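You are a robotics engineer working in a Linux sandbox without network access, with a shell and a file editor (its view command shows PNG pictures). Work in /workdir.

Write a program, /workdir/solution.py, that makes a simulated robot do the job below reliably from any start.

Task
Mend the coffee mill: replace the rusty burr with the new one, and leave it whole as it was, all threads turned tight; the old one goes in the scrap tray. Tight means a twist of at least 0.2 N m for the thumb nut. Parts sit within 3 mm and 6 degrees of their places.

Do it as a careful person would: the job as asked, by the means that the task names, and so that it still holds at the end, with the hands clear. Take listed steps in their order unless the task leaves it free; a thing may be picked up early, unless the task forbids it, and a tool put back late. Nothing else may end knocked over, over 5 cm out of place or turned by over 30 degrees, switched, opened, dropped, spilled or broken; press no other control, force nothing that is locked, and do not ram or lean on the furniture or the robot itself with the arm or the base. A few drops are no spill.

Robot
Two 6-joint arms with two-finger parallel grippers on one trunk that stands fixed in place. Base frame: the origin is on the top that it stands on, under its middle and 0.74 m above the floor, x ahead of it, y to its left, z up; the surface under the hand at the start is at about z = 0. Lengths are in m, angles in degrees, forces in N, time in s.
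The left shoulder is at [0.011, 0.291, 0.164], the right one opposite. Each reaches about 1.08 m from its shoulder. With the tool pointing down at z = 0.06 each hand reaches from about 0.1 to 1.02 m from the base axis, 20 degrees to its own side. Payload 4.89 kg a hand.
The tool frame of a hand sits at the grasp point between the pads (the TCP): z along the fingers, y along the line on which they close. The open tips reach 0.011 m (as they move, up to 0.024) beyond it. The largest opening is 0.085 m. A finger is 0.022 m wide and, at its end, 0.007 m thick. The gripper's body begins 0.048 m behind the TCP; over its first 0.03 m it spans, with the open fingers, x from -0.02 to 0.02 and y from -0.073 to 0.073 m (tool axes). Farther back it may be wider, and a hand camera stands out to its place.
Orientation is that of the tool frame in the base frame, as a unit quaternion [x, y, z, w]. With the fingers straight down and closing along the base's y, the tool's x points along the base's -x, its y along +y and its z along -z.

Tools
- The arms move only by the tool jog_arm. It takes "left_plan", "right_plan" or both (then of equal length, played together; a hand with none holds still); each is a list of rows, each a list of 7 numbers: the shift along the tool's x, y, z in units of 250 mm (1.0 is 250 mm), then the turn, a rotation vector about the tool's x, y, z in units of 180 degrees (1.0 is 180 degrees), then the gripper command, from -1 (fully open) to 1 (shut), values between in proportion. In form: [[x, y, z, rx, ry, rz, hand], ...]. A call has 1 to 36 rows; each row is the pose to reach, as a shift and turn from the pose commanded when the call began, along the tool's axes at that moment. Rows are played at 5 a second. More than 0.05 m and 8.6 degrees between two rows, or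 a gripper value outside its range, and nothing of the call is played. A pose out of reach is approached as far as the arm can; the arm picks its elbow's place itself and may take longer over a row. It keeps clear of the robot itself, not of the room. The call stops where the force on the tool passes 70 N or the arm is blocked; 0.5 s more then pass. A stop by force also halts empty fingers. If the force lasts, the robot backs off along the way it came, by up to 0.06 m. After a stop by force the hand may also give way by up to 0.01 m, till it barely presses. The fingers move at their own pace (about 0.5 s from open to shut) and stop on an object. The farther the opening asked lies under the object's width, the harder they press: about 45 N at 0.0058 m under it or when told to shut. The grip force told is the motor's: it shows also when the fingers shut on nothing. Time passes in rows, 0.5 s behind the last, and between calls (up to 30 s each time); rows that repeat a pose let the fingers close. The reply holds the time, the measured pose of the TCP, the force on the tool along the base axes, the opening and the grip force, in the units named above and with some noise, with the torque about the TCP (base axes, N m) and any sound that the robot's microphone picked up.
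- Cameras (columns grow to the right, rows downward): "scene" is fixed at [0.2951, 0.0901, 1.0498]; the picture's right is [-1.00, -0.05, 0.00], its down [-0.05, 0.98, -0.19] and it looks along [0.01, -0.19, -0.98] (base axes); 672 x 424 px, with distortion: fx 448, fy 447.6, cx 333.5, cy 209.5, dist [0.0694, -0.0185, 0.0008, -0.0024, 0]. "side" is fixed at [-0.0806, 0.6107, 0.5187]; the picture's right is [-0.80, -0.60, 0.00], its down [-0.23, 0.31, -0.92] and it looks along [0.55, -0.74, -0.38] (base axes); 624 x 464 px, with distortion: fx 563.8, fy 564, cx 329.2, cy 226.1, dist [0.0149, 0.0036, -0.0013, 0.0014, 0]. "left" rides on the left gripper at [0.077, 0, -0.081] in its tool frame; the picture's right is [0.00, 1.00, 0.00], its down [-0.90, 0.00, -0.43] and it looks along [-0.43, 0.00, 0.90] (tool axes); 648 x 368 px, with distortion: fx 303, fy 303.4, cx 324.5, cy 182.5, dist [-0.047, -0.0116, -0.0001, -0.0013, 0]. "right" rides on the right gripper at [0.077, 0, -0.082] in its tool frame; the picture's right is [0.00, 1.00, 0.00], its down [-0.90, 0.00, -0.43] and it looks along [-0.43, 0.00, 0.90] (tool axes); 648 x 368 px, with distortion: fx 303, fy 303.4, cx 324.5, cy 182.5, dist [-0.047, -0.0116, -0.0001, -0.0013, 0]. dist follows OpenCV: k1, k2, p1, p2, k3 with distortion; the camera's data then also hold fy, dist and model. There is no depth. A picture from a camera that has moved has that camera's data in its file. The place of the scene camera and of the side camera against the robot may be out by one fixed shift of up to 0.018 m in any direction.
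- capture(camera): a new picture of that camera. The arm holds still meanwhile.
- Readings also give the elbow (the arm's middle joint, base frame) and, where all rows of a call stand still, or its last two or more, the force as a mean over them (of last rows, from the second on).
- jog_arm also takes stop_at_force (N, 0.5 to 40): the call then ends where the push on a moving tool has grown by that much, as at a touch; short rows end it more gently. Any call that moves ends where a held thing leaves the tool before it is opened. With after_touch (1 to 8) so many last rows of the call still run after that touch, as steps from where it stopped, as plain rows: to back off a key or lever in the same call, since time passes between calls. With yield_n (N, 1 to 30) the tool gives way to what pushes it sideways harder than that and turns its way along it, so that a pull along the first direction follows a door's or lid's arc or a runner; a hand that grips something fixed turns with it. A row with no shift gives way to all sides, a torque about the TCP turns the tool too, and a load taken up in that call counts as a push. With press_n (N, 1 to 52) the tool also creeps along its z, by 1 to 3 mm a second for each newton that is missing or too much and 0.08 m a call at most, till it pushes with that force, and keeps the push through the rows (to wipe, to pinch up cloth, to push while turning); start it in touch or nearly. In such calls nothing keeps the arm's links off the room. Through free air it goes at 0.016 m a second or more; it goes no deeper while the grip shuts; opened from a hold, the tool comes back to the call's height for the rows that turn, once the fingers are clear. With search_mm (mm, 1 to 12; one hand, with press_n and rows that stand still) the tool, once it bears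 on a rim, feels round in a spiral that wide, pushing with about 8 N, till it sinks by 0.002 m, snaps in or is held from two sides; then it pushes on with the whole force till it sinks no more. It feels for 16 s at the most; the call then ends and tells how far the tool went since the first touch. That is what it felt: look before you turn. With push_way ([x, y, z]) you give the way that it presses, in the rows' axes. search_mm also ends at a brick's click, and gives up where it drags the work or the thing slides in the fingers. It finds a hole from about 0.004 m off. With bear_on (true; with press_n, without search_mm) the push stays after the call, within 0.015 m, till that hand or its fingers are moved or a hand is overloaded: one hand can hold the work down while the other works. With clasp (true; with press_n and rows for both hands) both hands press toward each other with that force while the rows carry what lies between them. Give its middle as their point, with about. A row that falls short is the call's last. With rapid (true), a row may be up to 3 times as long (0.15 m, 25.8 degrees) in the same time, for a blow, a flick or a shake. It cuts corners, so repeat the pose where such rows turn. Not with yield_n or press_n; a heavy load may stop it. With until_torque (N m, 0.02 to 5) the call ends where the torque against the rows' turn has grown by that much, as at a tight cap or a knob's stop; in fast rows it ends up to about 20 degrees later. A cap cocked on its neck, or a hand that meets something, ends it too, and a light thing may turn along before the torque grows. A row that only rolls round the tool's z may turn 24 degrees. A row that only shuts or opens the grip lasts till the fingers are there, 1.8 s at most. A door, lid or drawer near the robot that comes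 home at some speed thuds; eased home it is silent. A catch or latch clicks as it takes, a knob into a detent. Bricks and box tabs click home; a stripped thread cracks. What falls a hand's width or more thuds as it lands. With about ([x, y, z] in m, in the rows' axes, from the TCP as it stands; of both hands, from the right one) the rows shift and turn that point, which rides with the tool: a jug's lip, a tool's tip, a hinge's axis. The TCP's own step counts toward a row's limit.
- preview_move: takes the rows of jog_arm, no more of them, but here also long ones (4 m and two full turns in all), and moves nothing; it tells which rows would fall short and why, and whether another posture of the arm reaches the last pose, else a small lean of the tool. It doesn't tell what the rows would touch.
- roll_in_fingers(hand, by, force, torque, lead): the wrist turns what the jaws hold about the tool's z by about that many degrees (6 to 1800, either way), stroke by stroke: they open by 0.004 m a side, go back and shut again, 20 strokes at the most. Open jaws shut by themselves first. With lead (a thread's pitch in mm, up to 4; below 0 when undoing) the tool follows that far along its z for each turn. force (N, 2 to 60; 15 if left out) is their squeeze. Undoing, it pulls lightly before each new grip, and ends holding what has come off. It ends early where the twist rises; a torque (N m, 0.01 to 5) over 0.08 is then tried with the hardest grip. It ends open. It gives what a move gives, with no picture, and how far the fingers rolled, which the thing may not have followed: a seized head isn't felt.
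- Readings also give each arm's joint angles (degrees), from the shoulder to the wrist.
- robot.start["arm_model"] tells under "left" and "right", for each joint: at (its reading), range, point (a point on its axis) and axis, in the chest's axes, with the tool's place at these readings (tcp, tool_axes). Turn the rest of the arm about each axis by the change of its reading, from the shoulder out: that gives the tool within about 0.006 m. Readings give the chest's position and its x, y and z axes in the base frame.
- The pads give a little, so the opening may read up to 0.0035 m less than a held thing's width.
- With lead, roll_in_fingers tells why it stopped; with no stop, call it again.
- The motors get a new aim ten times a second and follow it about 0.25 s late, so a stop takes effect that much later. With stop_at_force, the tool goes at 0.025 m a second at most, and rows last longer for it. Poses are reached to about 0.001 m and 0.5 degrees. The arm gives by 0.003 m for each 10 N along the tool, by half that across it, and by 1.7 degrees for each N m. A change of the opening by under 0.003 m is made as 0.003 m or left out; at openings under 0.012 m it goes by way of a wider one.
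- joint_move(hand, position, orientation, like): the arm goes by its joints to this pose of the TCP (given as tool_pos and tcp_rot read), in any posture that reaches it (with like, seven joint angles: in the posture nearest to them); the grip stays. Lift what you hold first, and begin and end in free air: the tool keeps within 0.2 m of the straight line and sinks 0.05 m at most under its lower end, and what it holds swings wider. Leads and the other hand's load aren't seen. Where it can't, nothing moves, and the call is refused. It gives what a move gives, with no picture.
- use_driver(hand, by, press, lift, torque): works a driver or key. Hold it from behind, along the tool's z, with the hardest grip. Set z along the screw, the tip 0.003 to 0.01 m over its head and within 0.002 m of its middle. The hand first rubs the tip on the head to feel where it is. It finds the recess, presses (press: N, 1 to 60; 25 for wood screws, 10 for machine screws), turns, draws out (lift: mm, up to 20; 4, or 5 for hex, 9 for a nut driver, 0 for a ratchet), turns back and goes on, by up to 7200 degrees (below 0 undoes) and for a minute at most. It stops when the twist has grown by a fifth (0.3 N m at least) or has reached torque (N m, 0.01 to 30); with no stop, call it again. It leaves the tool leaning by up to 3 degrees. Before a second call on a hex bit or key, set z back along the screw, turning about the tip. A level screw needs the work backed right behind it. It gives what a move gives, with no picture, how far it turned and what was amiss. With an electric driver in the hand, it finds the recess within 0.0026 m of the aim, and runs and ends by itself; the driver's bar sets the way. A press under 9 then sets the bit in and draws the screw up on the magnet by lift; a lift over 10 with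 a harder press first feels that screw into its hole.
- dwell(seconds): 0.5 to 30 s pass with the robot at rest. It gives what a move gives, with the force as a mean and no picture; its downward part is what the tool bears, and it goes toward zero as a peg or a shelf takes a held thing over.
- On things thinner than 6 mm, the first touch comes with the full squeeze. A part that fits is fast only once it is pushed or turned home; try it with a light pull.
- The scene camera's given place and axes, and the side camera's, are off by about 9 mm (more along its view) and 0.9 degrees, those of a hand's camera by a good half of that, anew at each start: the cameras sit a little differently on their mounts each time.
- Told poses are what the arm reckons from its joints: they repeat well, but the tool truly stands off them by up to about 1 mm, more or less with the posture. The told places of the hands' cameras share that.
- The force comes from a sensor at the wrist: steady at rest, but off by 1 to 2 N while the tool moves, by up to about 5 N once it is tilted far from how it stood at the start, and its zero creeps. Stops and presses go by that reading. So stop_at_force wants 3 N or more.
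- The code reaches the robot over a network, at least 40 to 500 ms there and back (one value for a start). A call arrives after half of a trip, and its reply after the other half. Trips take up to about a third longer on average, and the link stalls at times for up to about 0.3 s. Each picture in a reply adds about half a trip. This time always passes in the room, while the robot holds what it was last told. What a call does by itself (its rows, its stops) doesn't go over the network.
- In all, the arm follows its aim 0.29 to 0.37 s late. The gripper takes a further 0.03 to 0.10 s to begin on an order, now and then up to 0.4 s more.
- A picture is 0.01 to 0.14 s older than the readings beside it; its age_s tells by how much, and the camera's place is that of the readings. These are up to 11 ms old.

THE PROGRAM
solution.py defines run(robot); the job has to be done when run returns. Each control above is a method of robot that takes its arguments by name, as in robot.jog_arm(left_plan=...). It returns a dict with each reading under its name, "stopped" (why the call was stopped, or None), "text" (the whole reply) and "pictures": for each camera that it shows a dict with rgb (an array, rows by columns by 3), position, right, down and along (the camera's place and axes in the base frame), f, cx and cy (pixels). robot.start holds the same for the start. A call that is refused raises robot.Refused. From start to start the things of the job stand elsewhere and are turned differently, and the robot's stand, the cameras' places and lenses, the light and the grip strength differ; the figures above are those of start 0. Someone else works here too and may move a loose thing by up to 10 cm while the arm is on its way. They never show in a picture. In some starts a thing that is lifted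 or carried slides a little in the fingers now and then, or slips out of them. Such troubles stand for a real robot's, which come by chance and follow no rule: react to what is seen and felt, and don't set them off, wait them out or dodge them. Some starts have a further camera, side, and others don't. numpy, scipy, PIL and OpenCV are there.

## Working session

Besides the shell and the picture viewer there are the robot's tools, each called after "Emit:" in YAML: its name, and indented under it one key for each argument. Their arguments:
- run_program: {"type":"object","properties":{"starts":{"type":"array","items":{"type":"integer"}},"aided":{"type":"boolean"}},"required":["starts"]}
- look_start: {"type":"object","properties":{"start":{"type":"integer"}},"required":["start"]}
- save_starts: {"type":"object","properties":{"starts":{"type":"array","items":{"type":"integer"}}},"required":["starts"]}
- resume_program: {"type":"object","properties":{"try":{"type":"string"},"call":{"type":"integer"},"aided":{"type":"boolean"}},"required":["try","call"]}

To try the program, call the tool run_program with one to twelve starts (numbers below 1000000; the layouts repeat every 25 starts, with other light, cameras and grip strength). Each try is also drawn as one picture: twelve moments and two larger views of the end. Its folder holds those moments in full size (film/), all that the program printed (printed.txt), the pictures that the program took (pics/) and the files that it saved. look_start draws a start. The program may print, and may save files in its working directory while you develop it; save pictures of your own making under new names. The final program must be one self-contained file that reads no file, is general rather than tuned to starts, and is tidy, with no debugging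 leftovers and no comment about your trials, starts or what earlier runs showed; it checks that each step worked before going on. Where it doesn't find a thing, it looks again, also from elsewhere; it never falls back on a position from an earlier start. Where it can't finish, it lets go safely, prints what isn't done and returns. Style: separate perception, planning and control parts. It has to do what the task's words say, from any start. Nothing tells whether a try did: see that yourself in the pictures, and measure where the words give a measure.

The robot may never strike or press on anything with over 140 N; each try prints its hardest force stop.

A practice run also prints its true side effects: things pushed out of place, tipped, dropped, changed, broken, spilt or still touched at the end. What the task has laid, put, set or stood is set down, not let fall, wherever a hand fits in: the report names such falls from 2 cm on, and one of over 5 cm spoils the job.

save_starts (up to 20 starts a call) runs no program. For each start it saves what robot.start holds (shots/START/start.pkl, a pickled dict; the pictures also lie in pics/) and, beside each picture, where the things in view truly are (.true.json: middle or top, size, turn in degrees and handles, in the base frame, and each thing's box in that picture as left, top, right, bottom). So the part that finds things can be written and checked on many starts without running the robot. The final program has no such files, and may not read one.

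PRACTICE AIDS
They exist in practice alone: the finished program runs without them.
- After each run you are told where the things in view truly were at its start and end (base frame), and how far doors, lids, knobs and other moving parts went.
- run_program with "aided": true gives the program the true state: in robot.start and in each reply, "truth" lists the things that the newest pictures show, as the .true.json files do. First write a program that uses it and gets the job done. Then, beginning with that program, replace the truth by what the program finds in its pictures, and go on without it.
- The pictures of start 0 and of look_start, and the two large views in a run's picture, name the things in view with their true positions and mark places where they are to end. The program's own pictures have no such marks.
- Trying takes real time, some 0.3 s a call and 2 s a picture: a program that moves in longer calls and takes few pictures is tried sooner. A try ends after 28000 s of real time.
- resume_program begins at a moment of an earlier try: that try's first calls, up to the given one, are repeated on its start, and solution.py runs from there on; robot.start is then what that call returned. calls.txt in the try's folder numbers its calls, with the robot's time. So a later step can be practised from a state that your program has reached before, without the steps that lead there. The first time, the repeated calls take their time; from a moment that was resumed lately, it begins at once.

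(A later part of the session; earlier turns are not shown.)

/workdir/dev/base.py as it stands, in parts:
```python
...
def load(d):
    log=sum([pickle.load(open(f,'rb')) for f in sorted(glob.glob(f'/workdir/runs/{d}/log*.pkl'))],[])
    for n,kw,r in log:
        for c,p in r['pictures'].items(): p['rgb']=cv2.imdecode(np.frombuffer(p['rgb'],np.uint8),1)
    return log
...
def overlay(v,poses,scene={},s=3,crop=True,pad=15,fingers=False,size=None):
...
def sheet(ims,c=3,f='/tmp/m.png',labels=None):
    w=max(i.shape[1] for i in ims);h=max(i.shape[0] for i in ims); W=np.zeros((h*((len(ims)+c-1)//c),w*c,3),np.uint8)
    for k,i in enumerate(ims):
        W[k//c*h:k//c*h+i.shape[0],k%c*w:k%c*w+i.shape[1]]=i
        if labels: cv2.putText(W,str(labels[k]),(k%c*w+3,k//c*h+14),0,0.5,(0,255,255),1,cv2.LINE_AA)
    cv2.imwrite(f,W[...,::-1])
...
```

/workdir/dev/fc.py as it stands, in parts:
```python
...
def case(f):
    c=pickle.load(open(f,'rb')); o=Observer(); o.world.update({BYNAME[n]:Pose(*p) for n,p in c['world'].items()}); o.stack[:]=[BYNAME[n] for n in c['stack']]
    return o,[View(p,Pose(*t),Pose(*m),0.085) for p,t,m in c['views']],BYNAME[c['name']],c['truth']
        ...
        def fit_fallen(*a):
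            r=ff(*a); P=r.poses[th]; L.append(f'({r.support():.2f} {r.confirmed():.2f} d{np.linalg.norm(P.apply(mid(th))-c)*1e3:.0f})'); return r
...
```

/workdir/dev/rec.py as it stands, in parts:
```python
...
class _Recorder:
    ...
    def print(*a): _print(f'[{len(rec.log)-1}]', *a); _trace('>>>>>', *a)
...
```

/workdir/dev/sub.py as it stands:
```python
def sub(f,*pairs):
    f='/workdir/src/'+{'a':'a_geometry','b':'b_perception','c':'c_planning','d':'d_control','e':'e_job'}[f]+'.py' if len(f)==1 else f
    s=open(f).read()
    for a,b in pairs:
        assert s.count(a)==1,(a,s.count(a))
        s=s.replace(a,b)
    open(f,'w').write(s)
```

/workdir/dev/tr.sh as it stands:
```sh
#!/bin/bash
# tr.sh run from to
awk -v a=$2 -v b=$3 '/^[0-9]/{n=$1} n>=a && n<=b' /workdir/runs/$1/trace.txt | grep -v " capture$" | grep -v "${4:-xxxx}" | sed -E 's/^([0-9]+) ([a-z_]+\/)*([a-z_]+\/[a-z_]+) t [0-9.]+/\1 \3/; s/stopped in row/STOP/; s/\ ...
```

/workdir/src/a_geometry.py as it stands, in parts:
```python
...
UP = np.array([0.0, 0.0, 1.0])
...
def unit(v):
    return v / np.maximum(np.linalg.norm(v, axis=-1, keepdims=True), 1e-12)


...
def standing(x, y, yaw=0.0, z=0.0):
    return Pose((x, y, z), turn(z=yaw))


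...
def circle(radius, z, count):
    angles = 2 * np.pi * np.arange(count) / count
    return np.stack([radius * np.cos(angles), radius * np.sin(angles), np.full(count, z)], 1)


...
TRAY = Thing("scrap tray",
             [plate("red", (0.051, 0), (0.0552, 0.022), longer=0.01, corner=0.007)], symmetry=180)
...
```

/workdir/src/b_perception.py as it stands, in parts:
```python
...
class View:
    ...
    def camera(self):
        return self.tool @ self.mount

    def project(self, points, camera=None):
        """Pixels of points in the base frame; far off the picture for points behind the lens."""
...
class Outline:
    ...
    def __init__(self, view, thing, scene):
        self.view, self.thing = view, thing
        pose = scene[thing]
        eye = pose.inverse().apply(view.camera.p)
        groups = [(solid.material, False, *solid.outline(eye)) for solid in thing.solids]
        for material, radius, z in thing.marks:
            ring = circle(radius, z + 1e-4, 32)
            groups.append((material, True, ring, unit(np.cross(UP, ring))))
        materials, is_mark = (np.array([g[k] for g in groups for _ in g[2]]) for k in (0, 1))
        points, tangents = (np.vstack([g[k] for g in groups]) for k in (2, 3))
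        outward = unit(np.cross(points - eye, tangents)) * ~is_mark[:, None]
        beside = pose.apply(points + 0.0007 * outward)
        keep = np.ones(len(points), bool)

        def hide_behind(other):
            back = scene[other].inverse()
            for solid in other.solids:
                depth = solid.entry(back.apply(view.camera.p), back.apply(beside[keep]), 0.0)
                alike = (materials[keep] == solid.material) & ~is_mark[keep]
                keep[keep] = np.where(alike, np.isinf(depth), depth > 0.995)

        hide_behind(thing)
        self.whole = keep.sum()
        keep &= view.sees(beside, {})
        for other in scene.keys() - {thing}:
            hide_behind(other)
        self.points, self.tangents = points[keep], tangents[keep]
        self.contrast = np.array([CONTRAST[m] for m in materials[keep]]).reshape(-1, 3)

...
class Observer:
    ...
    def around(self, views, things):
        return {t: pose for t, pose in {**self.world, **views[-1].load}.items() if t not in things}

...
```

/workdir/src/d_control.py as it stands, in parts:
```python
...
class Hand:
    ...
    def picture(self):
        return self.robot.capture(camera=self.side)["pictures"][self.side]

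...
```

```bash
cd /workdir && dev/tr.sh 017_start112 166 266 | cut -c1-165
```

```text
  find thumb nut True u0.90 [0.2908, -0.0605, -0.0] y-180.0 t0.0 ERR [0.8, -1.5, -0.0] y0.0 truetilt 0
167 reach_round/slide l [0.2913, -0.0595, 0.025] F [0.0, -0.6, 1.0] Tz 0.0 w 0.046 g 0.1
  find thumb nut True u0.79 [0.3609, -0.0129, 0.0] y180.0 t0.0 ERR [0.9, -0.9, 0.0] y-0.0 truetilt 0
169 rise/slide l [0.2909, -0.0597, 0.0453] F [0.2, -0.2, 0.4] Tz -0.02 w 0.046 g 0.0
>>>>> Trying again: the thumb nut has moved.
170 reach_round/go_to_best l [0.3606, -0.013, 0.0853] F [-0.1, -0.5, 0.8] Tz 0.0 w 0.046 g 0.1
  find thumb nut True u0.95 [0.3605, -0.0131, -0.0] y180.0 t0.0 ERR [0.5, -1.1, -0.0] y-0.0 truetilt 0
172 reach_round/slide l [0.3607, -0.0129, 0.0254] F [0.5, -0.3, 1.0] Tz 0.01 w 0.046 g 0.1
  find thumb nut True u0.82 [0.3607, -0.0133, 0.0] y180.0 t0.0 ERR [0.7, -1.3, 0.0] y-0.0 truetilt 0
174 pick/set_opening l [0.3607, -0.0129, 0.0255] F [0.0, 0.0, 1.1] Tz 0.0 w 0.0272 g 35.4
175 take_up/slide l [0.36, -0.0128, 0.0855] F [0.4, -0.5, -0.1] Tz -0.01 w 0.0272 g 34.8
176 carry_over/go_to_best l [0.4361, -0.1323, 0.2396] F [0.0, 0.1, -0.3] Tz -0.01 w 0.0272 g 34.8
  find mill box True u0.88 [0.4361, -0.1328, 0.0] y-42.2 t0.0 ERR [0.1, -0.8, 0.0] y-0.2 truetilt 0
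  load thumb nut u0.36 NONE [0.4373, -0.1329, 0.2143] y152.7 t0.3 ERR [1.3, -1.9, 0.3] y0.0 truetilt 0
178 start_nut/roll l [0.4361, -0.1322, 0.2397] F [0.9, -0.2, 0.5] Tz 0.0 w 0.0272 g 34.6
179 start_nut/slide l [0.4355, -0.1331, 0.2234] F [-0.3, 0.1, 0.3] Tz 0.01 w 0.0272 g 34.3
180 start_nut/slide l [0.4359, -0.1333, 0.2179] F [0.2, -0.4, 1.4] Tz 0.02 w 0.0272 g 34.2 STOP 5 
181 start_nut/feel_for_hole l [0.4355, -0.1306, 0.2149] F [0.3, -0.1, 1.8] Tz -0.28 w 0.0264 g 34.7 went: [-0.0006, 0.0028, -0.0028] STOP 3 (left hand): it sank and 
182 start_nut/roll l [0.4334, -0.1309, 0.214] F [-5.7, -1.4, 4.0] Tz 0.02 w 0.026 g 34.6
183 nut_is_free/slide l [0.4337, -0.1306, 0.2141] F [-2.4, -1.2, -6.5] Tz -0.03 w 0.026 g 34.9
184 nut_is_free/slide l [0.4334, -0.131, 0.214] F [-4.3, -0.1, 3.9] Tz -0.02 w 0.026 g 35.4
185 let_go/set_opening l [0.4334, -0.131, 0.2139] F [0.5, 0.1, 0.8] Tz -0.01 w 0.0464 g 0.1
186 stroke/roll l [0.4377, -0.1325, 0.212] F [0.4, -0.1, 0.9] Tz 0.0 w 0.0384 g 0.0
187 stroke/roll l [0.4368, -0.1309, 0.2105] F [-4.1, 4.0, 1.5] Tz -0.01 w 0.026 g 5.3
188 stroke/roll l [0.4386, -0.1316, 0.2113] F [0.3, -0.2, 1.2] Tz 0.01 w 0.0376 g 0.0
189 stroke/roll l [0.4369, -0.1304, 0.2093] F [-5.5, 1.9, 1.8] Tz 0.0 w 0.026 g 7.0
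190 stroke/roll l [0.4392, -0.1305, 0.2092] F [0.3, -0.3, 1.1] Tz 0.0 w 0.0376 g 0.0
191 stroke/roll l [0.4368, -0.1295, 0.2086] F [-5.6, 2.1, 1.0] Tz 0.02 w 0.026 g 6.9
192 stroke/roll l [0.4386, -0.1298, 0.2083] F [0.0, -0.3, 0.5] Tz -0.01 w 0.0376 g 0.0
193 stroke/roll l [0.4374, -0.1282, 0.2073] F [-3.4, 4.3, 2.2] Tz 0.03 w 0.026 g 6.9
194 stroke/roll l [0.4393, -0.1291, 0.2071] F [0.3, 0.0, 0.4] Tz 0.0 w 0.0376 g 0.0
195 stroke/roll l [0.4386, -0.1269, 0.206] F [-1.6, 5.3, 1.9] Tz 0.03 w 0.026 g 6.4
196 stroke/roll l [0.4402, -0.1274, 0.206] F [0.1, -0.4, 0.4] Tz 0.0 w 0.0376 g 0.0
197 stroke/roll l [0.4391, -0.1245, 0.2046] F [-0.3, 5.0, 1.3] Tz -0.15 w 0.0264 g 8.8 STOP 16 (left hand): the torque grew by the amount asked; the commanded pose i
198 tighten_nut/roll l [0.4387, -0.1272, 0.2087] F [0.2, -0.5, 0.6] Tz 0.0 w 0.0384 g 0.0
199 tighten_nut/stand_still l [0.4388, -0.127, 0.2088] F [-0.1, -0.6, 0.8] Tz 0.0 w 0.0384 g 0.1
200 tighten_nut/set_opening l [0.4399, -0.1259, 0.2088] F [3.4, 3.2, 0.5] Tz 0.05 w 0.0268 g 34.8
201 tighten_nut/roll l [0.44, -0.1259, 0.2087] F [2.4, 2.0, 0.6] Tz 0.24 w 0.0268 g 35.1
202 tighten_nut/roll l [0.44, -0.126, 0.2087] F [1.9, 0.7, 0.9] Tz 0.31 w 0.0268 g 35.3
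203 tighten_nut/roll l [0.4398, -0.1262, 0.2087] F [2.1, 1.6, 1.0] Tz 0.38 w 0.0268 g 34.9
204 leave_nut/set_opening l [0.4392, -0.127, 0.2086] F [0.0, -0.5, 0.6] Tz 0.0 w 0.046 g 0.1
205 leave_nut/slide l [0.4385, -0.1265, 0.2586] F [0.0, -0.9, 0.4] Tz 0.0 w 0.046 g 0.0
  crank True u0.88 [0.4393, -0.1255, 0.168] y-74.7 t0.0 ERR [0.5, -1.3, 0.5] y1.3 truetilt 0
  find crank True u0.00 [0.4393, -0.1255, 0.0] y-49.4 t0.0 ERR [0.3, -1.5, 0.0] y0.6 truetilt 0
>>>>> Trying again: the crank has moved.
207 reach_round/go_to_best l [0.4391, -0.1272, 0.2535] F [-0.1, -0.2, 0.7] Tz 0.01 w 0.046 g 0.0
  find thumb nut True u0.91 [0.4395, -0.1256, 0.0] y-49.4 t0.0 ERR [0.5, -1.6, 0.0] y0.6 truetilt 0
209 reach_round/slide l [0.4396, -0.1265, 0.2085] F [0.4, -0.5, 1.0] Tz 0.01 w 0.046 g 0.0
  find thumb nut True u0.92 [0.4394, -0.1256, 0.0] y-49.5 t0.0 ERR [0.4, -1.6, 0.0] y0.5 truetilt 0
211 reach_round/slide l [0.4388, -0.1258, 0.2072] F [0.2, -0.6, 1.2] Tz 0.02 w 0.046 g 0.1
212 stroke/roll l [0.4397, -0.1261, 0.2076] F [0.7, -0.6, 1.0] Tz 0.0 w 0.038 g 0.0
213 stroke/roll l [0.4398, -0.1244, 0.2084] F [1.2, 7.1, 2.0] Tz -0.01 w 0.026 g 35.1
214 leave_nut/set_opening l [0.4396, -0.1242, 0.2083] F [0.3, -0.5, 0.6] Tz -0.02 w 0.046 g 0.1
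215 leave_nut/slide l [0.4393, -0.1258, 0.258] F [0.4, -0.7, 0.9] Tz -0.02 w 0.0464 g 0.1
216 reach_round/go_to_best l [0.4618, -0.2058, 0.2541] F [0.1, -0.8, 1.1] Tz 0.0 w 0.0504 g 0.0
  crank True u0.88 [0.4389, -0.1247, 0.168] y-75.2 t0.0 ERR [0.8, -0.3, 0.5] y-0.2 truetilt 1
  find crank True u0.00 [0.4389, -0.1247, 0.0] y-49.2 t0.0 ERR [0.9, -0.7, 0.0] y-0.2 truetilt 0
218 reach_round/slide l [0.4601, -0.2059, 0.2538] F [0.4, -0.2, 0.6] Tz 0.0 w 0.05 g 0.0
219 reach_round/slide l [0.4602, -0.2059, 0.2085] F [-0.1, -0.4, 1.0] Tz 0.01 w 0.05 g 0.1
  crank True u0.90 [0.4388, -0.1245, 0.168] y-75.0 t0.0 ERR [0.7, -0.1, 0.5] y-0.0 truetilt 1
  find crank True u0.00 [0.4388, -0.1245, 0.0] y-49.3 t0.0 ERR [0.8, -0.5, 0.0] y-0.3 truetilt 0
221 turn_crank/set_opening l [0.4601, -0.2058, 0.2085] F [0.0, 1.0, 0.9] Tz 0.01 w 0.0272 g 0.3
222 aim_crank/turn_crank l [0.4917, -0.1903, 0.2084] F [-0.1, -0.8, 1.0] Tz 0.01 w 0.0272 g 0.1
223 turn_crank/set_opening l [0.4916, -0.1903, 0.2083] F [-0.2, -0.3, 0.8] Tz 0.0 w 0.05 g 0.0
224 turn_crank/slide l [0.4914, -0.1902, 0.2591] F [0.0, -0.9, 0.3] Tz -0.01 w 0.0504 g 0.0
  crank True u0.87 [0.4386, -0.125, 0.168] y-60.4 t0.0 ERR [0.6, -1.4, 0.5] y-0.4 truetilt 1
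  find crank True u0.00 [0.4386, -0.125, 0.0] y-49.3 t0.0 ERR [0.6, -1.0, 0.0] y-0.3 truetilt 0
226 reach_round/go_to_best l [0.4798, -0.1979, 0.2534] F [0.3, -0.4, 0.8] Tz 0.01 w 0.05 g 0.1
  find rusty burr True u0.76 [0.3595, 0.1798, 0.004] y-59.8 t0.0 ERR [-0.5, -0.2, -0.0] y-0.0 truetilt 0
  crank True u0.88 [0.4384, -0.1249, 0.168] y-60.4 t0.0 ERR [0.4, -1.3, 0.5] y-0.4 truetilt 1
  find crank True u0.00 [0.4384, -0.1249, 0.0] y-49.3 t0.0 ERR [0.4, -0.9, 0.0] y-0.3 truetilt 0
228 reach_round/slide l [0.4798, -0.1978, 0.2534] F [0.0, -0.1, 0.7] Tz 0.01 w 0.05 g 0.0
229 reach_round/slide l [0.4794, -0.1976, 0.2093] F [0.0, -0.5, 1.2] Tz 0.02 w 0.05 g 0.0
  crank True u0.86 [0.4386, -0.1247, 0.168] y-60.4 t0.0 ERR [0.6, -1.1, 0.5] y-0.4 truetilt 1
  find crank True u0.00 [0.4386, -0.1247, 0.0] y-49.3 t0.0 ERR [0.6, -0.7, 0.0] y-0.3 truetilt 0
231 reach_round/slide l [0.4799, -0.1967, 0.2081] F [0.2, -0.4, 1.3] Tz 0.01 w 0.05 g 0.0
232 turn_crank/set_opening l [0.4797, -0.1966, 0.2082] F [-0.3, 0.2, 1.4] Tz 0.0 w 0.0272 g 0.2
233 aim_crank/turn_crank l [0.4938, -0.1867, 0.2083] F [-0.1, -0.7, 0.8] Tz -0.01 w 0.0272 g 0.4
234 turn_crank/set_opening l [0.4938, -0.1868, 0.2083] F [0.1, -0.9, 1.0] Tz -0.01 w 0.0504 g 0.0
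235 turn_crank/slide l [0.4938, -0.1867, 0.2582] F [-0.3, -0.6, 0.7] Tz 0.0 w 0.0504 g 0.1
  find leaflet True u0.83 [0.6877, -0.224, 0.0] y9.3 t0.0 ERR [2.7, 2.0, -0.5] y0.3 truetilt 0
  find scrap tray True u0.96 [0.3595, 0.1798, -0.0] y-89.6 t0.0 ERR [-0.5, -0.2, -0.0] y0.4 truetilt 0
  find rusty burr True u0.70 [0.3594, 0.18, 0.004] y-59.8 t0.0 ERR [-0.6, 0.0, -0.0] y-0.0 truetilt 0
  crank True u0.87 [0.4384, -0.1248, 0.168] y-54.6 t0.0 ERR [-0.5, -0.2, 0.5] y0.4 truetilt 1
  find crank True u0.00 [0.4384, -0.1248, 0.0] y-49.4 t0.0 ERR [0.4, -0.8, 0.0] y-0.4 truetilt 0
237 reach_round/go_to_best l [0.4869, -0.1932, 0.253] F [-0.3, -0.6, 0.8] Tz 0.0 w 0.0504 g 0.1
  find rusty burr True u0.66 [0.3596, 0.1797, 0.004] y-59.8 t0.0 ERR [-0.4, -0.3, -0.0] y-0.0 truetilt 0
  crank True u0.89 [0.4386, -0.1251, 0.168] y-54.8 t0.0 ERR [-0.3, -0.5, 0.5] y0.2 truetilt 1
  find crank True u0.00 [0.4386, -0.1251, 0.0] y-49.4 t0.0 ERR [0.6, -1.1, 0.0] y-0.4 truetilt 0
239 reach_round/slide l [0.4869, -0.1932, 0.2538] F [0.3, -0.5, 0.4] Tz 0.0 w 0.0504 g 0.1
240 reach_round/slide l [0.4872, -0.1934, 0.2089] F [-0.3, -0.5, 1.4] Tz 0.01 w 0.0504 g 0.0
  crank True u0.86 [0.4384, -0.1247, 0.168] y-54.7 t0.0 ERR [-0.5, -0.1, 0.5] y0.3 truetilt 1
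  find crank True u0.00 [0.4384, -0.1247, 0.0] y-49.3 t0.0 ERR [0.4, -0.7, 0.0] y-0.3 truetilt 0
242 reach_round/slide l [0.4867, -0.1926, 0.208] F [0.3, -1.0, 1.4] Tz 0.0 w 0.0504 g 0.1
243 turn_crank/set_opening l [0.4867, -0.1926, 0.2079] F [-0.2, -0.9, 1.2] Tz 0.0 w 0.0272 g 0.1
244 aim_crank/turn_crank l [0.4936, -0.1862, 0.2079] F [-0.5, -1.0, 1.0] Tz 0.0 w 0.0272 g 0.0
245 turn_crank/set_opening l [0.4936, -0.1862, 0.2078] F [-0.5, -0.6, 0.8] Tz 0.0 w 0.0504 g 0.1
246 turn_crank/slide l [0.4932, -0.1862, 0.2578] F [0.1, -0.5, 0.7] Tz -0.01 w 0.0504 g 0.1
  find scrap tray True u0.95 [0.3594, 0.1799, -0.0] y-89.8 t0.0 ERR [-0.6, -0.1, -0.0] y0.2 truetilt 0
  find rusty burr True u0.65 [0.3594, 0.1802, 0.004] y-59.8 t0.0 ERR [-0.6, 0.2, -0.0] y-0.0 truetilt 0
  crank True u0.89 [0.4384, -0.1248, 0.168] y-50.0 t0.0 ERR [0.4, -1.0, 0.5] y0.0 truetilt 1
  find crank True u0.00 [0.4384, -0.1248, 0.0] y-49.3 t0.0 ERR [0.4, -0.8, 0.0] y-0.3 truetilt 0
248 reach_round/go_to_best l [0.4382, -0.1248, 0.2532] F [0.6, -0.7, 0.9] Tz 0.0 w 0.0464 g 0.1
  find scrap tray True u0.95 [0.3594, 0.1795, -0.0] y-89.7 t0.0 ERR [-0.6, -0.5, -0.0] y0.3 truetilt 0
  find rusty burr True u0.69 [0.3598, 0.1797, 0.004] y-59.8 t0.0 ERR [-0.2, -0.3, -0.0] y-0.0 truetilt 0
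  find thumb nut True u0.86 [0.4388, -0.125, 0.0] y-49.2 t0.0 ERR [0.8, -1.0, 0.0] y-0.2 truetilt 0
250 reach_round/slide l [0.4382, -0.1251, 0.2073] F [-0.3, -0.5, 1.1] Tz 0.01 w 0.0464 g 0.0
  find rusty burr True u0.72 [0.3602, 0.1798, 0.004] y-59.8 t0.0 ERR [0.2, -0.2, -0.0] y-0.0 truetilt 0
  find thumb nut True u0.92 [0.4393, -0.1251, 0.0] y-49.2 t0.0 ERR [1.3, -1.1, 0.0] y-0.2 truetilt 0
252 reach_round/slide l [0.4396, -0.1248, 0.2083] F [0.0, -0.4, 1.4] Tz 0.0 w 0.0464 g 0.0
253 stroke/roll l [0.4398, -0.1249, 0.2081] F [-0.2, -0.5, 1.3] Tz 0.0 w 0.0384 g 0.0
254 stroke/roll l [0.439, -0.1243, 0.2074] F [0.5, -0.5, 1.0] Tz -0.05 w 0.026 g 7.7 STOP 8 (left hand): the torque grew by the amount asked; the commanded pose is n
255 tighten_nut/roll l [0.439, -0.1243, 0.2074] F [0.1, -0.6, 1.1] Tz 0.0 w 0.0376 g 0.1
256 tighten_nut/stand_still l [0.439, -0.1243, 0.2074] F [-0.1, -0.4, 0.6] Tz 0.0 w 0.0376 g 0.0
257 tighten_nut/set_opening l [0.4389, -0.1242, 0.2075] F [-0.1, -0.2, 0.8] Tz -0.03 w 0.026 g 35.1
258 tighten_nut/roll l [0.439, -0.1242, 0.2075] F [0.1, -0.8, 0.9] Tz 0.29 w 0.026 g 34.5
259 tighten_nut/roll l [0.4391, -0.1243, 0.2075] F [0.2, -0.7, 1.2] Tz 0.35 w 0.0256 g 34.7
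260 tighten_nut/roll l [0.4391, -0.1243, 0.2075] F [-0.1, -0.5, 1.1] Tz 0.42 w 0.026 g 34.5
261 leave_nut/set_opening l [0.4391, -0.1243, 0.2075] F [-0.2, -0.2, 1.1] Tz 0.0 w 0.0464 g 0.1
262 leave_nut/slide l [0.4392, -0.1246, 0.2574] F [0.5, -0.8, 0.8] Tz 0.0 w 0.046 g 0.0
  crank True u0.86 [0.4389, -0.1251, 0.168] y-48.6 t0.0 ERR [0.9, -1.3, 0.5] y1.4 truetilt 0
  find crank True u0.00 [0.4389, -0.1251, 0.0] y-49.3 t0.0 ERR [0.9, -1.1, 0.0] y-0.3 truetilt 0
264 look_over/hunt/shows/<genexpr>/look_round/go_to_best t 526.5 l [0.2535, 0.0996, 0.3594] F [0.2, -0.8, 0.7] Tz 0.0 w 0.0852 g 0.1
  find mill box True u0.92 [0.4395, -0.1249, 0.0] y-49.1 t0.0 ERR [1.5, -0.9, 0.0] y-0.1 truetilt 0
  find rusty burr True u0.93 [0.3603, 0.1787, 0.004] y-59.8 t0.0 ERR [0.3, -1.3, -0.0] y-0.0 truetilt 0
  find scrap tray True u1.00 [0.3589, 0.1781, -0.0] y-89.8 t0.0 ERR [-1.1, -1.9, -0.0] y0.2 truetilt 0
  find rusty burr True u0.93 [0.3603, 0.1787, 0.004] y-59.8 t0.0 ERR [0.3, -1.3, -0.0] y-0.0 truetilt 0
>>>>> The mill is mended.
266 withdraw/set_opening l [0.2536, 0.0995, 0.3595] F [0.5, -1.1, 0.9] Tz 0.0 w 0.0852 g 0.0
```

```bash
cd /workdir && python3 dev/ev.py 017 | grep -v "TEXT" | cut -c1-200; grep -h "fallen\|onshaft" runs/017*/trace.txt
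```

```text
017_start101
  57 park/lower_to/slide SLIDE mill crank [0.0, -1.0, -0.0] tilt 7->3 w0.0259
  58 park/lower_to/slide SLIDE mill crank [0.0, -0.0, -2.0] tilt 3->0 w0.0259
  175 carry_to/carry_over/go_to_best SLIDE thumb nut [-0.0, -1.0, 3.0] tilt 0->1 w0.0259
017_start102
  57 park/lower_to/slide SLIDE mill crank [-0.0, 1.0, 0.0] tilt 6->2 w0.026
  164 put_on/let_go/set_opening DROP mill crank from [0.305, -0.126, 0.187] to [0.304, -0.127, 0.183] tilt 7 tool [0.316, -0.085, 0.194]
017_start106
  57 park/lower_to/slide SLIDE mill crank [-0.0, -0.0, 0.0] tilt 7->4 w0.026
  58 park/lower_to/slide SLIDE mill crank [-1.0, -1.0, -3.0] tilt 4->0 w0.026
  83 take_up/lift_off_shaft/slide SLIDE mill hopper [-3.0, 0.0, 2.0] tilt 0->1 w0.0036
  175 do_up_nut/start_nut/roll SLIDE thumb nut [1.0, -1.0, 3.0] tilt 0->0 w0.0256
  193..194 run_nut_down/stroke/roll MOVED mill crank [0.268, -0.172, 0.185] by [-18.0, 20.0, 1.0] yaw -37 tilt 0
  216..217 do_up_nut/aim_crank/turn_crank MOVED mill crank [0.25, -0.152, 0.186] by [9.0, -14.0, 0.0] yaw 23 tilt 0
  226..227 do_up_nut/aim_crank/turn_crank MOVED mill crank [0.259, -0.166, 0.186] by [10.0, -7.0, 0.0] yaw 15 tilt 0
017_start109
  57 park/lower_to/slide SLIDE mill crank [0.0, 0.0, 0.0] tilt 6->2 w0.026
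  163 put_on/let_go/set_opening DROP mill crank from [0.386, -0.082, 0.187] to [0.386, -0.082, 0.183] tilt 7 tool [0.389, -0.039, 0.194]
017_start110
  57 park/lower_to/slide SLIDE mill crank [-0.0, -0.0, -1.0] tilt 6->2 w0.026
  197 carry_to/carry_over/go_to_best SLIDE thumb nut [-0.0, -0.0, 3.0] tilt 0->0 w0.026
017_start112
  56 park/lower_to/slide SLIDE mill crank [1.0, -0.0, -0.0] tilt 7->2 w0.026
  166..167 pick/reach_round/slide MOVED thumb nut [0.29, -0.059, 0.011] by [70.0, 47.0, 0.0] yaw 3 tilt 0
  196..197 run_nut_down/stroke/roll MOVED mill crank [0.463, -0.157, 0.185] by [-13.0, -8.0, 1.0] yaw -25 tilt 0
  221..222 do_up_nut/aim_crank/turn_crank MOVED mill crank [0.449, -0.165, 0.186] by [10.0, 5.0, 0.0] yaw 16 tilt 1
017_start114
  56 park/lower_to/slide SLIDE mill crank [-0.0, 0.0, -1.0] tilt 7->4 w0.0258
  57 park/lower_to/slide SLIDE mill crank [0.0, -0.0, -3.0] tilt 4->0 w0.0258
017_start115
  57 park/lower_to/slide SLIDE mill crank [-1.0, -1.0, 1.0] tilt 6->3 w0.0259
  58 park/lower_to/slide SLIDE mill crank [-0.0, 0.0, -3.0] tilt 3->0 w0.0259
  168 put_on/let_go/set_opening DROP mill crank from [0.243, -0.09, 0.187] to [0.242, -0.091, 0.183] tilt 7 tool [0.242, -0.047, 0.194]
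017_start116
  57 park/lower_to/slide SLIDE mill crank [1.0, -0.0, -1.0] tilt 7->2 w0.0259
  69 park/carry_over/go_to_best SLIDE hopper cover [-0.0, -0.0, 4.0] tilt 0->0 w0.0232
  177 put_on/let_go/set_opening DROP mill crank from [0.327, -0.217, 0.187] to [0.326, -0.217, 0.183] tilt 7 tool [0.348, -0.181, 0.193]
017_start117
  56 park/lower_to/slide SLIDE mill crank [-1.0, 0.0, -0.0] tilt 7->3 w0.0261
  57 park/lower_to/slide SLIDE mill crank [-0.0, -0.0, -2.0] tilt 3->0 w0.0261
  159 put_on/let_go/set_opening DROP mill crank from [0.217, -0.086, 0.187] to [0.216, -0.086, 0.183] tilt 7 tool [0.251, -0.063, 0.193]
017_start24
  57 park/lower_to/slide SLIDE mill crank [0.0, -1.0, 1.0] tilt 7->2 w0.026
  58 park/lower_to/slide SLIDE mill crank [0.0, 0.0, -2.0] tilt 2->0 w0.026
  68 take_up/lift_off_shaft/slide SLIDE hopper cover [-0.0, -0.0, 8.0] tilt 0->0 w0.0232
  132 put_on/work_down/feel_for_hole SLIDE new burr [0.0, 0.0, 0.0] tilt 0->3 w0.0364
  175 carry_to/carry_over/go_to_best DROP mill crank from [0.32, 0.05, 0.078] to [0.312, 0.111, 0.019] tilt 0 tool [0.296, -0.026, 0.239]
  207 put_on/let_go/set_opening DROP mill crank from [0.257, -0.186, 0.187] to [0.257, -0.187, 0.183] tilt 7 tool [0.27, -0.147, 0.192]
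017_start7
  39 park/carry_over/go_to_best DROP thumb nut from [0.363, -0.078, 0.225] to [0.413, 0.117, 0.011] tilt 1 tool [0.23, 0.06, 0.204]
  64 park/lower_to/slide SLIDE mill crank [0.0, 0.0, -0.0] tilt 7->2 w0.026
  65 park/lower_to/slide SLIDE mill crank [-1.0, 1.0, -2.0] tilt 2->0 w0.026
  91 park/carry_over/go_to_best SLIDE hopper cover [0.0, -0.0, 5.0] tilt 0->0 w0.0231
  121 carry_to/carry_over/go_to_best SLIDE rusty burr [-1.0, 1.0, 2.0] tilt 0->2 w0.0356
  149 pick/take_up/slide DROP mill hopper from [0.439, 0.058, 0.026] to [0.444, 0.061, 0.033] tilt 15 tool [0.419, 0.094, 0.125]
  149..150 take_stock/set_opening MOVED mill hopper [0.444, 0.061, 0.033] by [2.0, -11.0, -7.0] yaw 0 tilt 0
  187 put_on/work_down/feel_for_hole SLIDE hopper cover [1.0, -0.0, -0.0] tilt 2->5 w0.0241
  189 put_on/work_down/slide SLIDE hopper cover [-1.0, -0.0, -1.0] tilt 3->0 w0.0241
      fallen cover True u0.93 [0.2607, -0.0029, 0.0003] y-0.0 t0.0 ERR [0.7, -0.9, -0.2] y-0.0 truetilt 0 2.7s
      fallen cover True u0.99 [0.2572, -0.0324, 0.0001] y-0.0 t0.0 ERR [-0.8, -0.4, -0.4] y-0.0 truetilt 0 2.6s
      onshaft rusty burr True u0.47 0.1s
      fallen crank False u0.82 [0.2955, -0.0258, 0.0] y0.0 t0.0 ERR [-22.3, -178.4, -0.5] y98.0 truetilt 0 42.4s
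      fallen crank True u0.92 [0.317, 0.1515, 0.0003] y-98.2 t0.0 ERR [-0.9, -1.1, -0.2] y-0.2 truetilt 0 4.9s
      fallen crank True u0.83 [0.3165, 0.152, 0.0002] y-98.3 t0.0 ERR [-1.4, -0.6, -0.3] y-0.3 truetilt 0 9.0s
      fallen thumb nut True u0.95 [0.4102, 0.1181, 0.001] y-0.0 t0.0 ERR [-2.8, 1.1, 1.0] y-0.0 truetilt 0 8.3s
      fallen thumb nut True u0.85 [0.4112, 0.117, 0.0003] y-0.0 t0.0 ERR [-1.8, -0.0, 0.3] y-0.0 truetilt 0 2.5s
      onshaft cover True u0.90 0.7s
      fallen hopper True u0.82 [0.4443, 0.0506, -0.0009] y-0.0 t0.0 ERR [-1.7, 0.6, -0.9] y-0.0 truetilt 0 2.2s
```

```bash
cd /workdir && python3 dev/mkfallen.py 017 && ls /tmp/fc | wc -l && cat > /tmp/ls.py <<'E'
import pickle,glob
for f in sorted(glob.glob('/tmp/fc/*.pkl')):
    c=pickle.load(open(f,'rb')); print(f[8:-4],c['name'],c['truth']['centre'],c['truth']['tilt'],end=' | ')
E
python3 /tmp/ls.py
```

```text
54
012_4_116 new burr [0.294, -0.187, 0.019] 90 | 014_5_125 new burr [0.273, -0.283, 0.014] 0 | 014_5_157 hopper [0.266, 0.053, 0.026] 0 | 014_5_44 thumb nut [0.198, -0.018, 0.011] 0 | 014_5_50 thumb nut [0.198, -0.018, 0.011] 0 | 015_24_118 new burr [0.187, -0.326, 0.014] 0 | 015_7_143 hopper [0.326, 0.294, 0.039] 70 | 015_7_149 hopper [0.326, 0.294, 0.039] 70 | 015_7_155 hopper [0.326, 0.294, 0.039] 70 | 015_7_161 hopper [0.326, 0.294, 0.039] 70 | 015_7_167 hopper [0.326, 0.294, 0.039] 70 | 015_7_173 hopper [0.326, 0.294, 0.039] 70 | 015_7_210 hopper [0.326, 0.294, 0.039] 70 | 016_25_103 cover [0.4, 0.054, 0.02] 144 | 016_25_120 cover [0.408, 0.05, 0.02] 144 | 016_25_136 cover [0.401, 0.056, 0.02] 144 | 016_25_152 cover [0.41, 0.049, 0.02] 144 | 016_25_314 cover [0.404, 0.069, 0.02] 143 | 016_25_81 cover [0.593, 0.321, 0.02] 144 | 016_25_87 cover [0.593, 0.321, 0.02] 144 | 016_26_118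 new burr [0.336, -0.321, 0.014] 0 | 016_26_138 new burr [0.324, -0.298, 0.016] 118 | 016_26_144 new burr [0.324, -0.298, 0.016] 118 | 016_26_161 new burr [0.342, -0.014, 0.015] 117 | 016_26_168 new burr [0.342, -0.014, 0.015] 117 | 016_26_50 thumb nut [0.267, -0.07, 0.011] 0 | 016_27_199 thumb nut [0.281, -0.03, 0.097] 0 | 016_27_51 thumb nut [0.281, -0.03, 0.097] 0 | 016_27_57 thumb nut [0.281, -0.03, 0.097] 0 | 016_27_63 thumb nut [0.281, -0.03, 0.097] 0 | 016_27_69 thumb nut [0.281, -0.03, 0.097] 0 | 016_27_80 thumb nut [0.281, -0.03, 0.097] 0 | 016_27_86 thumb nut [0.281, -0.03, 0.097] 0 | 016_31_137 rusty burr [0.27, -0.062, 0.1] 0 | 016_31_143 rusty burr [0.27, -0.062, 0.1] 0 | 016_31_155 rusty burr [0.27, -0.062, 0.1] 0 | 016_31_161 rusty burr [0.27, -0.062, 0.1] 0 | 016_34_50 thumb nut [0.448, 0.154, 0.011] 0 | 016_34_71 crank [0.299, 0.021, 0.013] 102 | 016_34_77 crank [0.299, 0.021, 0.013] 102 | 016_35_103 hopper [0.309, 0.124, 0.026] 0 | 016_35_128 new burr [0.264, 0.097, 0.014] 0 | 016_35_134 new burr [0.264, 0.097, 0.014] 0 | 016_35_146 new burr [0.264, 0.097, 0.014] 0 | 016_35_154 new burr [0.264, 0.097, 0.014] 0 | 016_35_97 hopper [0.309, 0.124, 0.026] 0 | 017_110_154 cover [0.26, -0.002, 0.017] 0 | 017_116_150 cover [0.258, -0.032, 0.017] 0 | 017_24_182 crank [0.312, 0.111, 0.019] 0 | 017_24_188 crank [0.312, 0.111, 0.019] 0 | 017_24_194 crank [0.312, 0.111, 0.019] 0 | 017_7_157 hopper [0.446, 0.05, 0.026] 0 | 017_7_46 thumb nut [0.413, 0.117, 0.011] 0 | 017_7_52 thumb nut [0.413, 0.117, 0.011] 0 | 
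```

```bash
cd /workdir && cat > /tmp/v.py <<'E'
__name__='x'
exec(open('/workdir/dev/fc.py').read())
ims=[];lab=[]
for n in ['012_4_116','016_26_138','016_26_144','016_26_161','016_26_168','016_35_134','016_35_146','014_5_125']:
    o,vs,th,tr=case(f'/tmp/fc/{n}.pkl'); c=np.array(tr['centre'])
    for v in vs:
        p=v.project(c[None])[0]; r=303*0.04/np.linalg.norm(v.camera.p-c); s=100/r
        M=np.array([[s,0,100-s*p[0]],[0,s,100-s*p[1]]]); ims.append(cv2.warpAffine(v.picture['rgb'],M,(200,200),flags=cv2.INTER_CUBIC)[::-1,::-1]); lab.append(n)
sheet(ims,6,labels=lab)
E
python3 /tmp/v.py
```

```text
(no output)
```

View /tmp/m.png

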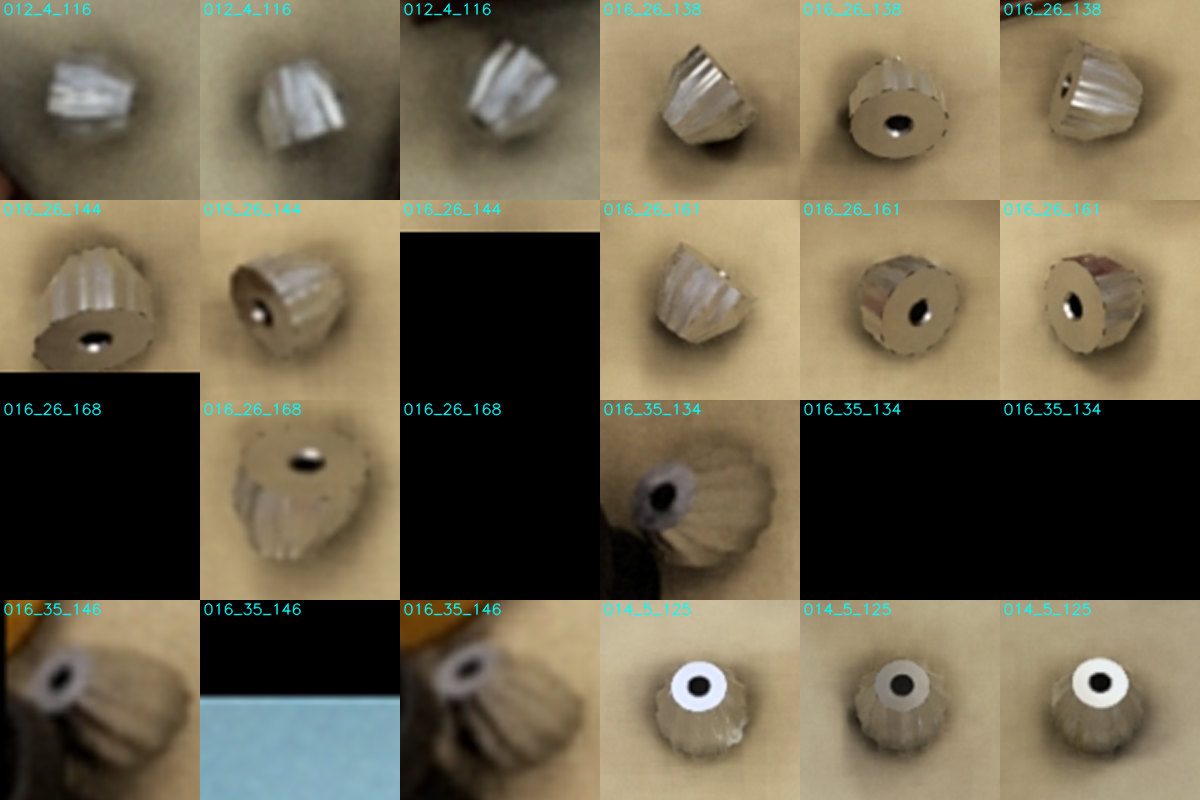

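```bash
cd /workdir && timeout 550 python3 dev/fc.py 1 012_4 016_26_1 016_35_1[2-5] 016_35_134 016_35_146 016_35_154 016_31_143 2>&1 | cut -c1-220
```

```text
ok  012_4_116 new burr seen 3 t 90 -> ([-0.0, 4.0, -1.0], 82) (0.68 0.79 d4) 2s
ok  016_26_118 new burr seen 3 t 0 -> ([2.0, 1.0, 0.0], 0) (0.79 0.80 d1) 5s
ok  016_26_138 new burr seen 3 t 118 -> ([2.0, 1.0, 0.0], 123) (0.56 0.55 d2) (0.56 0.55 d2) (0.67 0.48 d218) (0.67 0.34 d227) (0.21 0.06 d102) 22s
BAD 016_26_144 new burr seen 2 t 118 -> ([-231.0, -65.0, -1.0], 110) (0.59 0.55 d3) (0.58 0.54 d3) (0.40 0.08 d507) (0.72 0.71 d240) 10s
ok  016_26_161 new burr seen 3 t 117 -> ([0.0, 0.0, 1.0], 120) (0.54 0.39 d110) (0.52 0.55 d1) (0.46 0.50 d101) (0.48 0.21 d187) (0.26 0.16 d120) 23s
BAD 016_26_168 new burr seen 1 t 117 -> ([-406.0, -135.0, 1.0], 121) (0.86 0.48 d426) (0.41 0.00 d434) (0.36 0.02 d304) (0.12 0.04 d334) (0.45 0.59 d428) 13s
BAD 016_31_143 rusty burr seen 2 t 0 -> ([-60.0, -36.0, -79.0], 60) (0.72 0.53 d1) (0.79 0.00 d91) (0.58 0.71 d105) 8s
BAD 016_35_134 new burr seen 1 t 0 -> ([-327.0, 57.0, 3.0], 124) (0.37 0.50 d226) (0.34 0.03 d259) (0.52 0.01 d175) (0.51 0.70 d331) 13s
BAD 016_35_146 new burr seen 1 t 0 -> ([-197.0, 389.0, 1.0], 113) (0.79 0.55 d16) (0.57 0.54 d104) (0.65 0.68 d436) (0.47 0.45 d688) (0.47 0.24 d230) 9s
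BAD 016_35_154 new burr seen 0 t 0 -> ([21.0, 318.0, 3.0], 129) (0.52 0.11 d326) (0.47 0.53 d362) (0.29 0.35 d347) (0.31 0.33 d255) (0.66 0.60 d319) 18s
```

View /tmp/m.png

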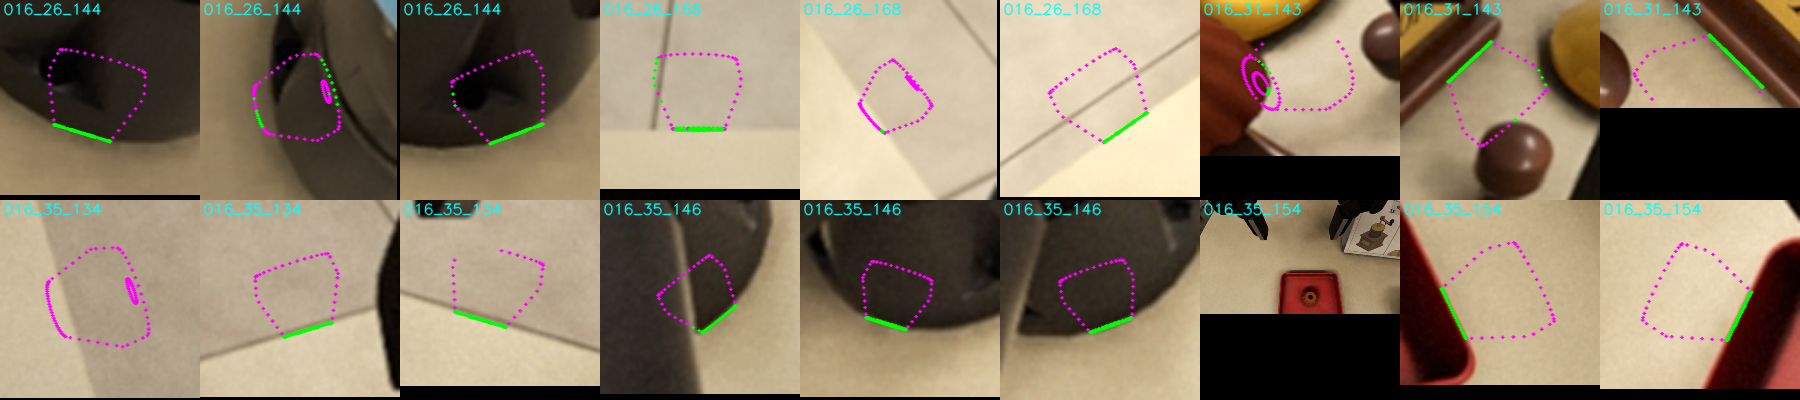

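```bash
cd /workdir && cat > /tmp/s.py <<'E'
exec(open('/workdir/dev/sub.py').read())
sub('b',("""            ring = circle(radius, z + 1e-4, 32)
            groups.append((material, True, ring, unit(np.cross(UP, ring))))
""","""            if abs(unit(eye - z * UP)[2]) > 0.3:
                ring = circle(radius, z + 1e-4, 32)
                groups.append((material, True, ring, unit(np.cross(UP, ring))))
"""))
E
python3 /tmp/s.py; (timeout 550 python3 dev/fc.py 1 012_4 016_26_1 016_35_128 016_35_134 016_35_146 016_35_154 016_31 014_5_125 015_24 2>&1 | cut -c1-220) & (timeout 550 python3 dev/fc.py 1 015_7 016_34 017_24  2>&1 | cut -c1-220 > /tmp/o2.txt); wait; cat /tmp/o2.txt
```

```text
BAD 012_4_116 new burr seen 3 t 90 -> ([-1.0, 6.0, -3.0], 102) (0.57 0.55 d6) (0.49 0.28 d263) (0.58 0.55 d6) (0.36 0.37 d122) (0.58 0.42 d301) 9s
ok  014_5_125 new burr seen 3 t 0 -> ([-1.0, -0.0, 0.0], 0) (0.80 0.80 d1) 4s
ok  015_24_118 new burr seen 3 t 0 -> ([-1.0, -1.0, 0.0], 0) (0.76 0.75 d1) 4s
ok  016_26_118 new burr seen 3 t 0 -> ([2.0, 1.0, 0.0], 0) (0.79 0.80 d1) 4s
ok  016_26_138 new burr seen 3 t 118 -> ([2.0, 1.0, -0.0], 123) (0.55 0.49 d2) (0.56 0.51 d2) (0.38 0.24 d214) (0.41 0.25 d228) (0.27 0.08 d95) 20s
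ok  016_26_144 new burr seen 2 t 118 -> ([2.0, 2.0, -1.0], 110) (0.59 0.55 d3) (0.58 0.54 d3) (0.30 0.00 d473) (0.34 0.31 d236) (0.30 0.23 d323) 10s
ok  016_26_161 new burr seen 3 t 117 -> ([0.0, 0.0, 1.0], 119) (0.39 0.34 d113) (0.52 0.57 d1) (0.33 0.24 d98) (0.23 0.16 d161) (0.24 0.05 d114) 21s
ok  016_26_168 new burr seen 1 t 117 -> None (0.53 0.16 d427) (0.28 0.28 d459) (0.23 0.02 d304) (0.08 0.07 d336) (0.31 0.30 d428) 11s
ok  016_31_137 rusty burr seen 3 t 0 -> ([1.0, 0.0, 0.0], 0) (0.74 0.73 d1) 4s
ok  016_31_143 rusty burr seen 2 t 0 -> ([1.0, 0.0, 1.0], 0) (0.72 0.53 d1) (0.47 0.00 d93) (0.37 0.06 d122) (0.47 0.47 d211) (0.26 0.20 d244) 14s
ok  016_31_155 rusty burr seen 1 t 0 -> None (0.46 0.28 d33) (0.57 0.00 d207) (0.36 0.00 d198) (0.69 0.00 d86) (0.20 0.18 d129) 12s
ok  016_31_161 rusty burr seen 3 t 0 -> ([0.0, 1.0, 0.0], 0) (0.74 0.75 d1) 6s
ok  016_35_128 new burr seen 2 t 0 -> ([1.0, 1.0, 0.0], 0) (0.75 0.67 d2) (0.65 0.30 d311) (0.21 0.07 d235) (0.51 0.17 d253) (0.74 0.66 d2) 11s
ok  016_35_134 new burr seen 1 t 0 -> None (0.35 0.24 d245) (0.25 0.25 d258) (0.41 0.21 d170) (0.19 0.17 d339) (0.30 0.26 d328) 14s
ok  016_35_146 new burr seen 1 t 0 -> None (0.65 0.40 d15) (0.36 0.30 d96) (0.37 0.30 d441) (0.24 0.30 d683) (0.30 0.10 d240) 8s
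ok  016_35_154 new burr seen 0 t 0 -> None (0.44 0.18 d322) (0.32 0.35 d361) (0.22 0.19 d351) (0.22 0.19 d258) (0.32 0.32 d322) 17s
ok  015_7_143 hopper seen 3 t 70 -> ([-1.0, 1.0, -3.0], 72) (0.55 0.51 d3) (0.28 0.08 d233) (0.26 0.00 d218) 5s
ok  015_7_149 hopper seen 3 t 70 -> ([-2.0, 1.0, -0.0], 70) (0.54 0.55 d2) (0.45 0.16 d225) 6s
BAD 015_7_155 hopper seen 2 t 70 -> None (0.69 0.43 d6) (0.31 0.18 d705) (0.36 0.23 d379) (0.32 0.18 d769) (0.36 0.28 d384) 8s
BAD 015_7_161 hopper seen 3 t 70 -> None (0.49 0.42 d2) (0.31 0.07 d211) 6s
ok  015_7_167 hopper seen 0 t 70 -> None (0.30 0.34 d714) (0.29 0.19 d408) (0.13 0.01 d837) (0.21 0.00 d832) 7s
ok  015_7_173 hopper seen 3 t 70 -> ([-1.0, 1.0, -3.0], 71) (0.61 0.63 d3) (0.29 0.16 d251) (0.38 0.10 d356) (0.55 0.12 d360) (0.57 0.12 d360) 7s
ok  015_7_210 hopper seen 3 t 70 -> ([-1.0, 1.0, -3.0], 71) (0.47 0.49 d3) (0.34 0.28 d458) (0.49 0.16 d254) (0.30 0.21 d535) 6s
ok  016_34_50 thumb nut seen 3 t 0 -> ([-2.0, 1.0, 0.0], 0) (0.91 0.93 d2) 3s
ok  016_34_71 crank seen 3 t 102 -> ([-0.0, 0.0, 1.0], 101) (0.63 0.62 d1) (0.31 0.13 d102) (0.24 0.15 d96) (0.26 0.16 d96) (0.18 0.11 d89) 59s
ok  016_34_77 crank seen 3 t 102 -> ([-2.0, 0.0, -0.0], 92) (0.57 0.54 d2) (0.27 0.15 d109) (0.22 0.16 d116) (0.19 0.15 d104) (0.31 0.14 d105) 45s
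BAD 017_24_182 crank seen 2 t 0 -> None (0.81 0.29 d1) (0.27 0.09 d262) (0.20 0.14 d223) (0.19 0.08 d203) (0.40 0.23 d103) 60s
ok  017_24_188 crank seen 3 t 0 -> ([-1.0, -1.0, -1.0], 0) (0.91 0.91 d2) 5s
ok  017_24_194 crank seen 3 t 0 -> ([-2.0, -1.0, -1.0], 0) (0.83 0.83 d2) 8s
```

```bash
cd /workdir && cat > /tmp/v.py <<'E'
__name__='x'
exec(open('/workdir/dev/fc.py').read())
ims=[];lab=[]
for n in ['012_4_116','016_26_138','016_26_161']:
    o,vs,th,tr=case(f'/tmp/fc/{n}.pkl'); c=np.array(tr['centre'])
    f=fit_fallen(vs,th,o.around(vs,[th,TRAY]),standing(*c[:2])); P=f.poses[th]
    for v in vs: ims.append(overlay(v,{th:P},{},size=330,pad=10)); lab.append(n)
sheet(ims,3,labels=lab)
E
python3 /tmp/v.py; grep -A12 '"new burr"' shots/0/pics/000_scene.true.json | tr -d '\n ' | cut -c1-300
```

```text
{"time_s":0.0,"things":[{"name":"coffeemillbox","centre":[0.381,-0.091,0.096],"size":[0.128,0.128,0.192],"yaw":-53.0,"tilt":0,"foot_top_z":[0.0,0.192],"box":[260,176,338,257]},{"name":"newburr","centre":[0.244,-0.097,0.014],"size":[0.037,0.037,0.028],"yaw":-157.0,"tilt":0,"foot_top_z":[0.0,0.028],"b
```

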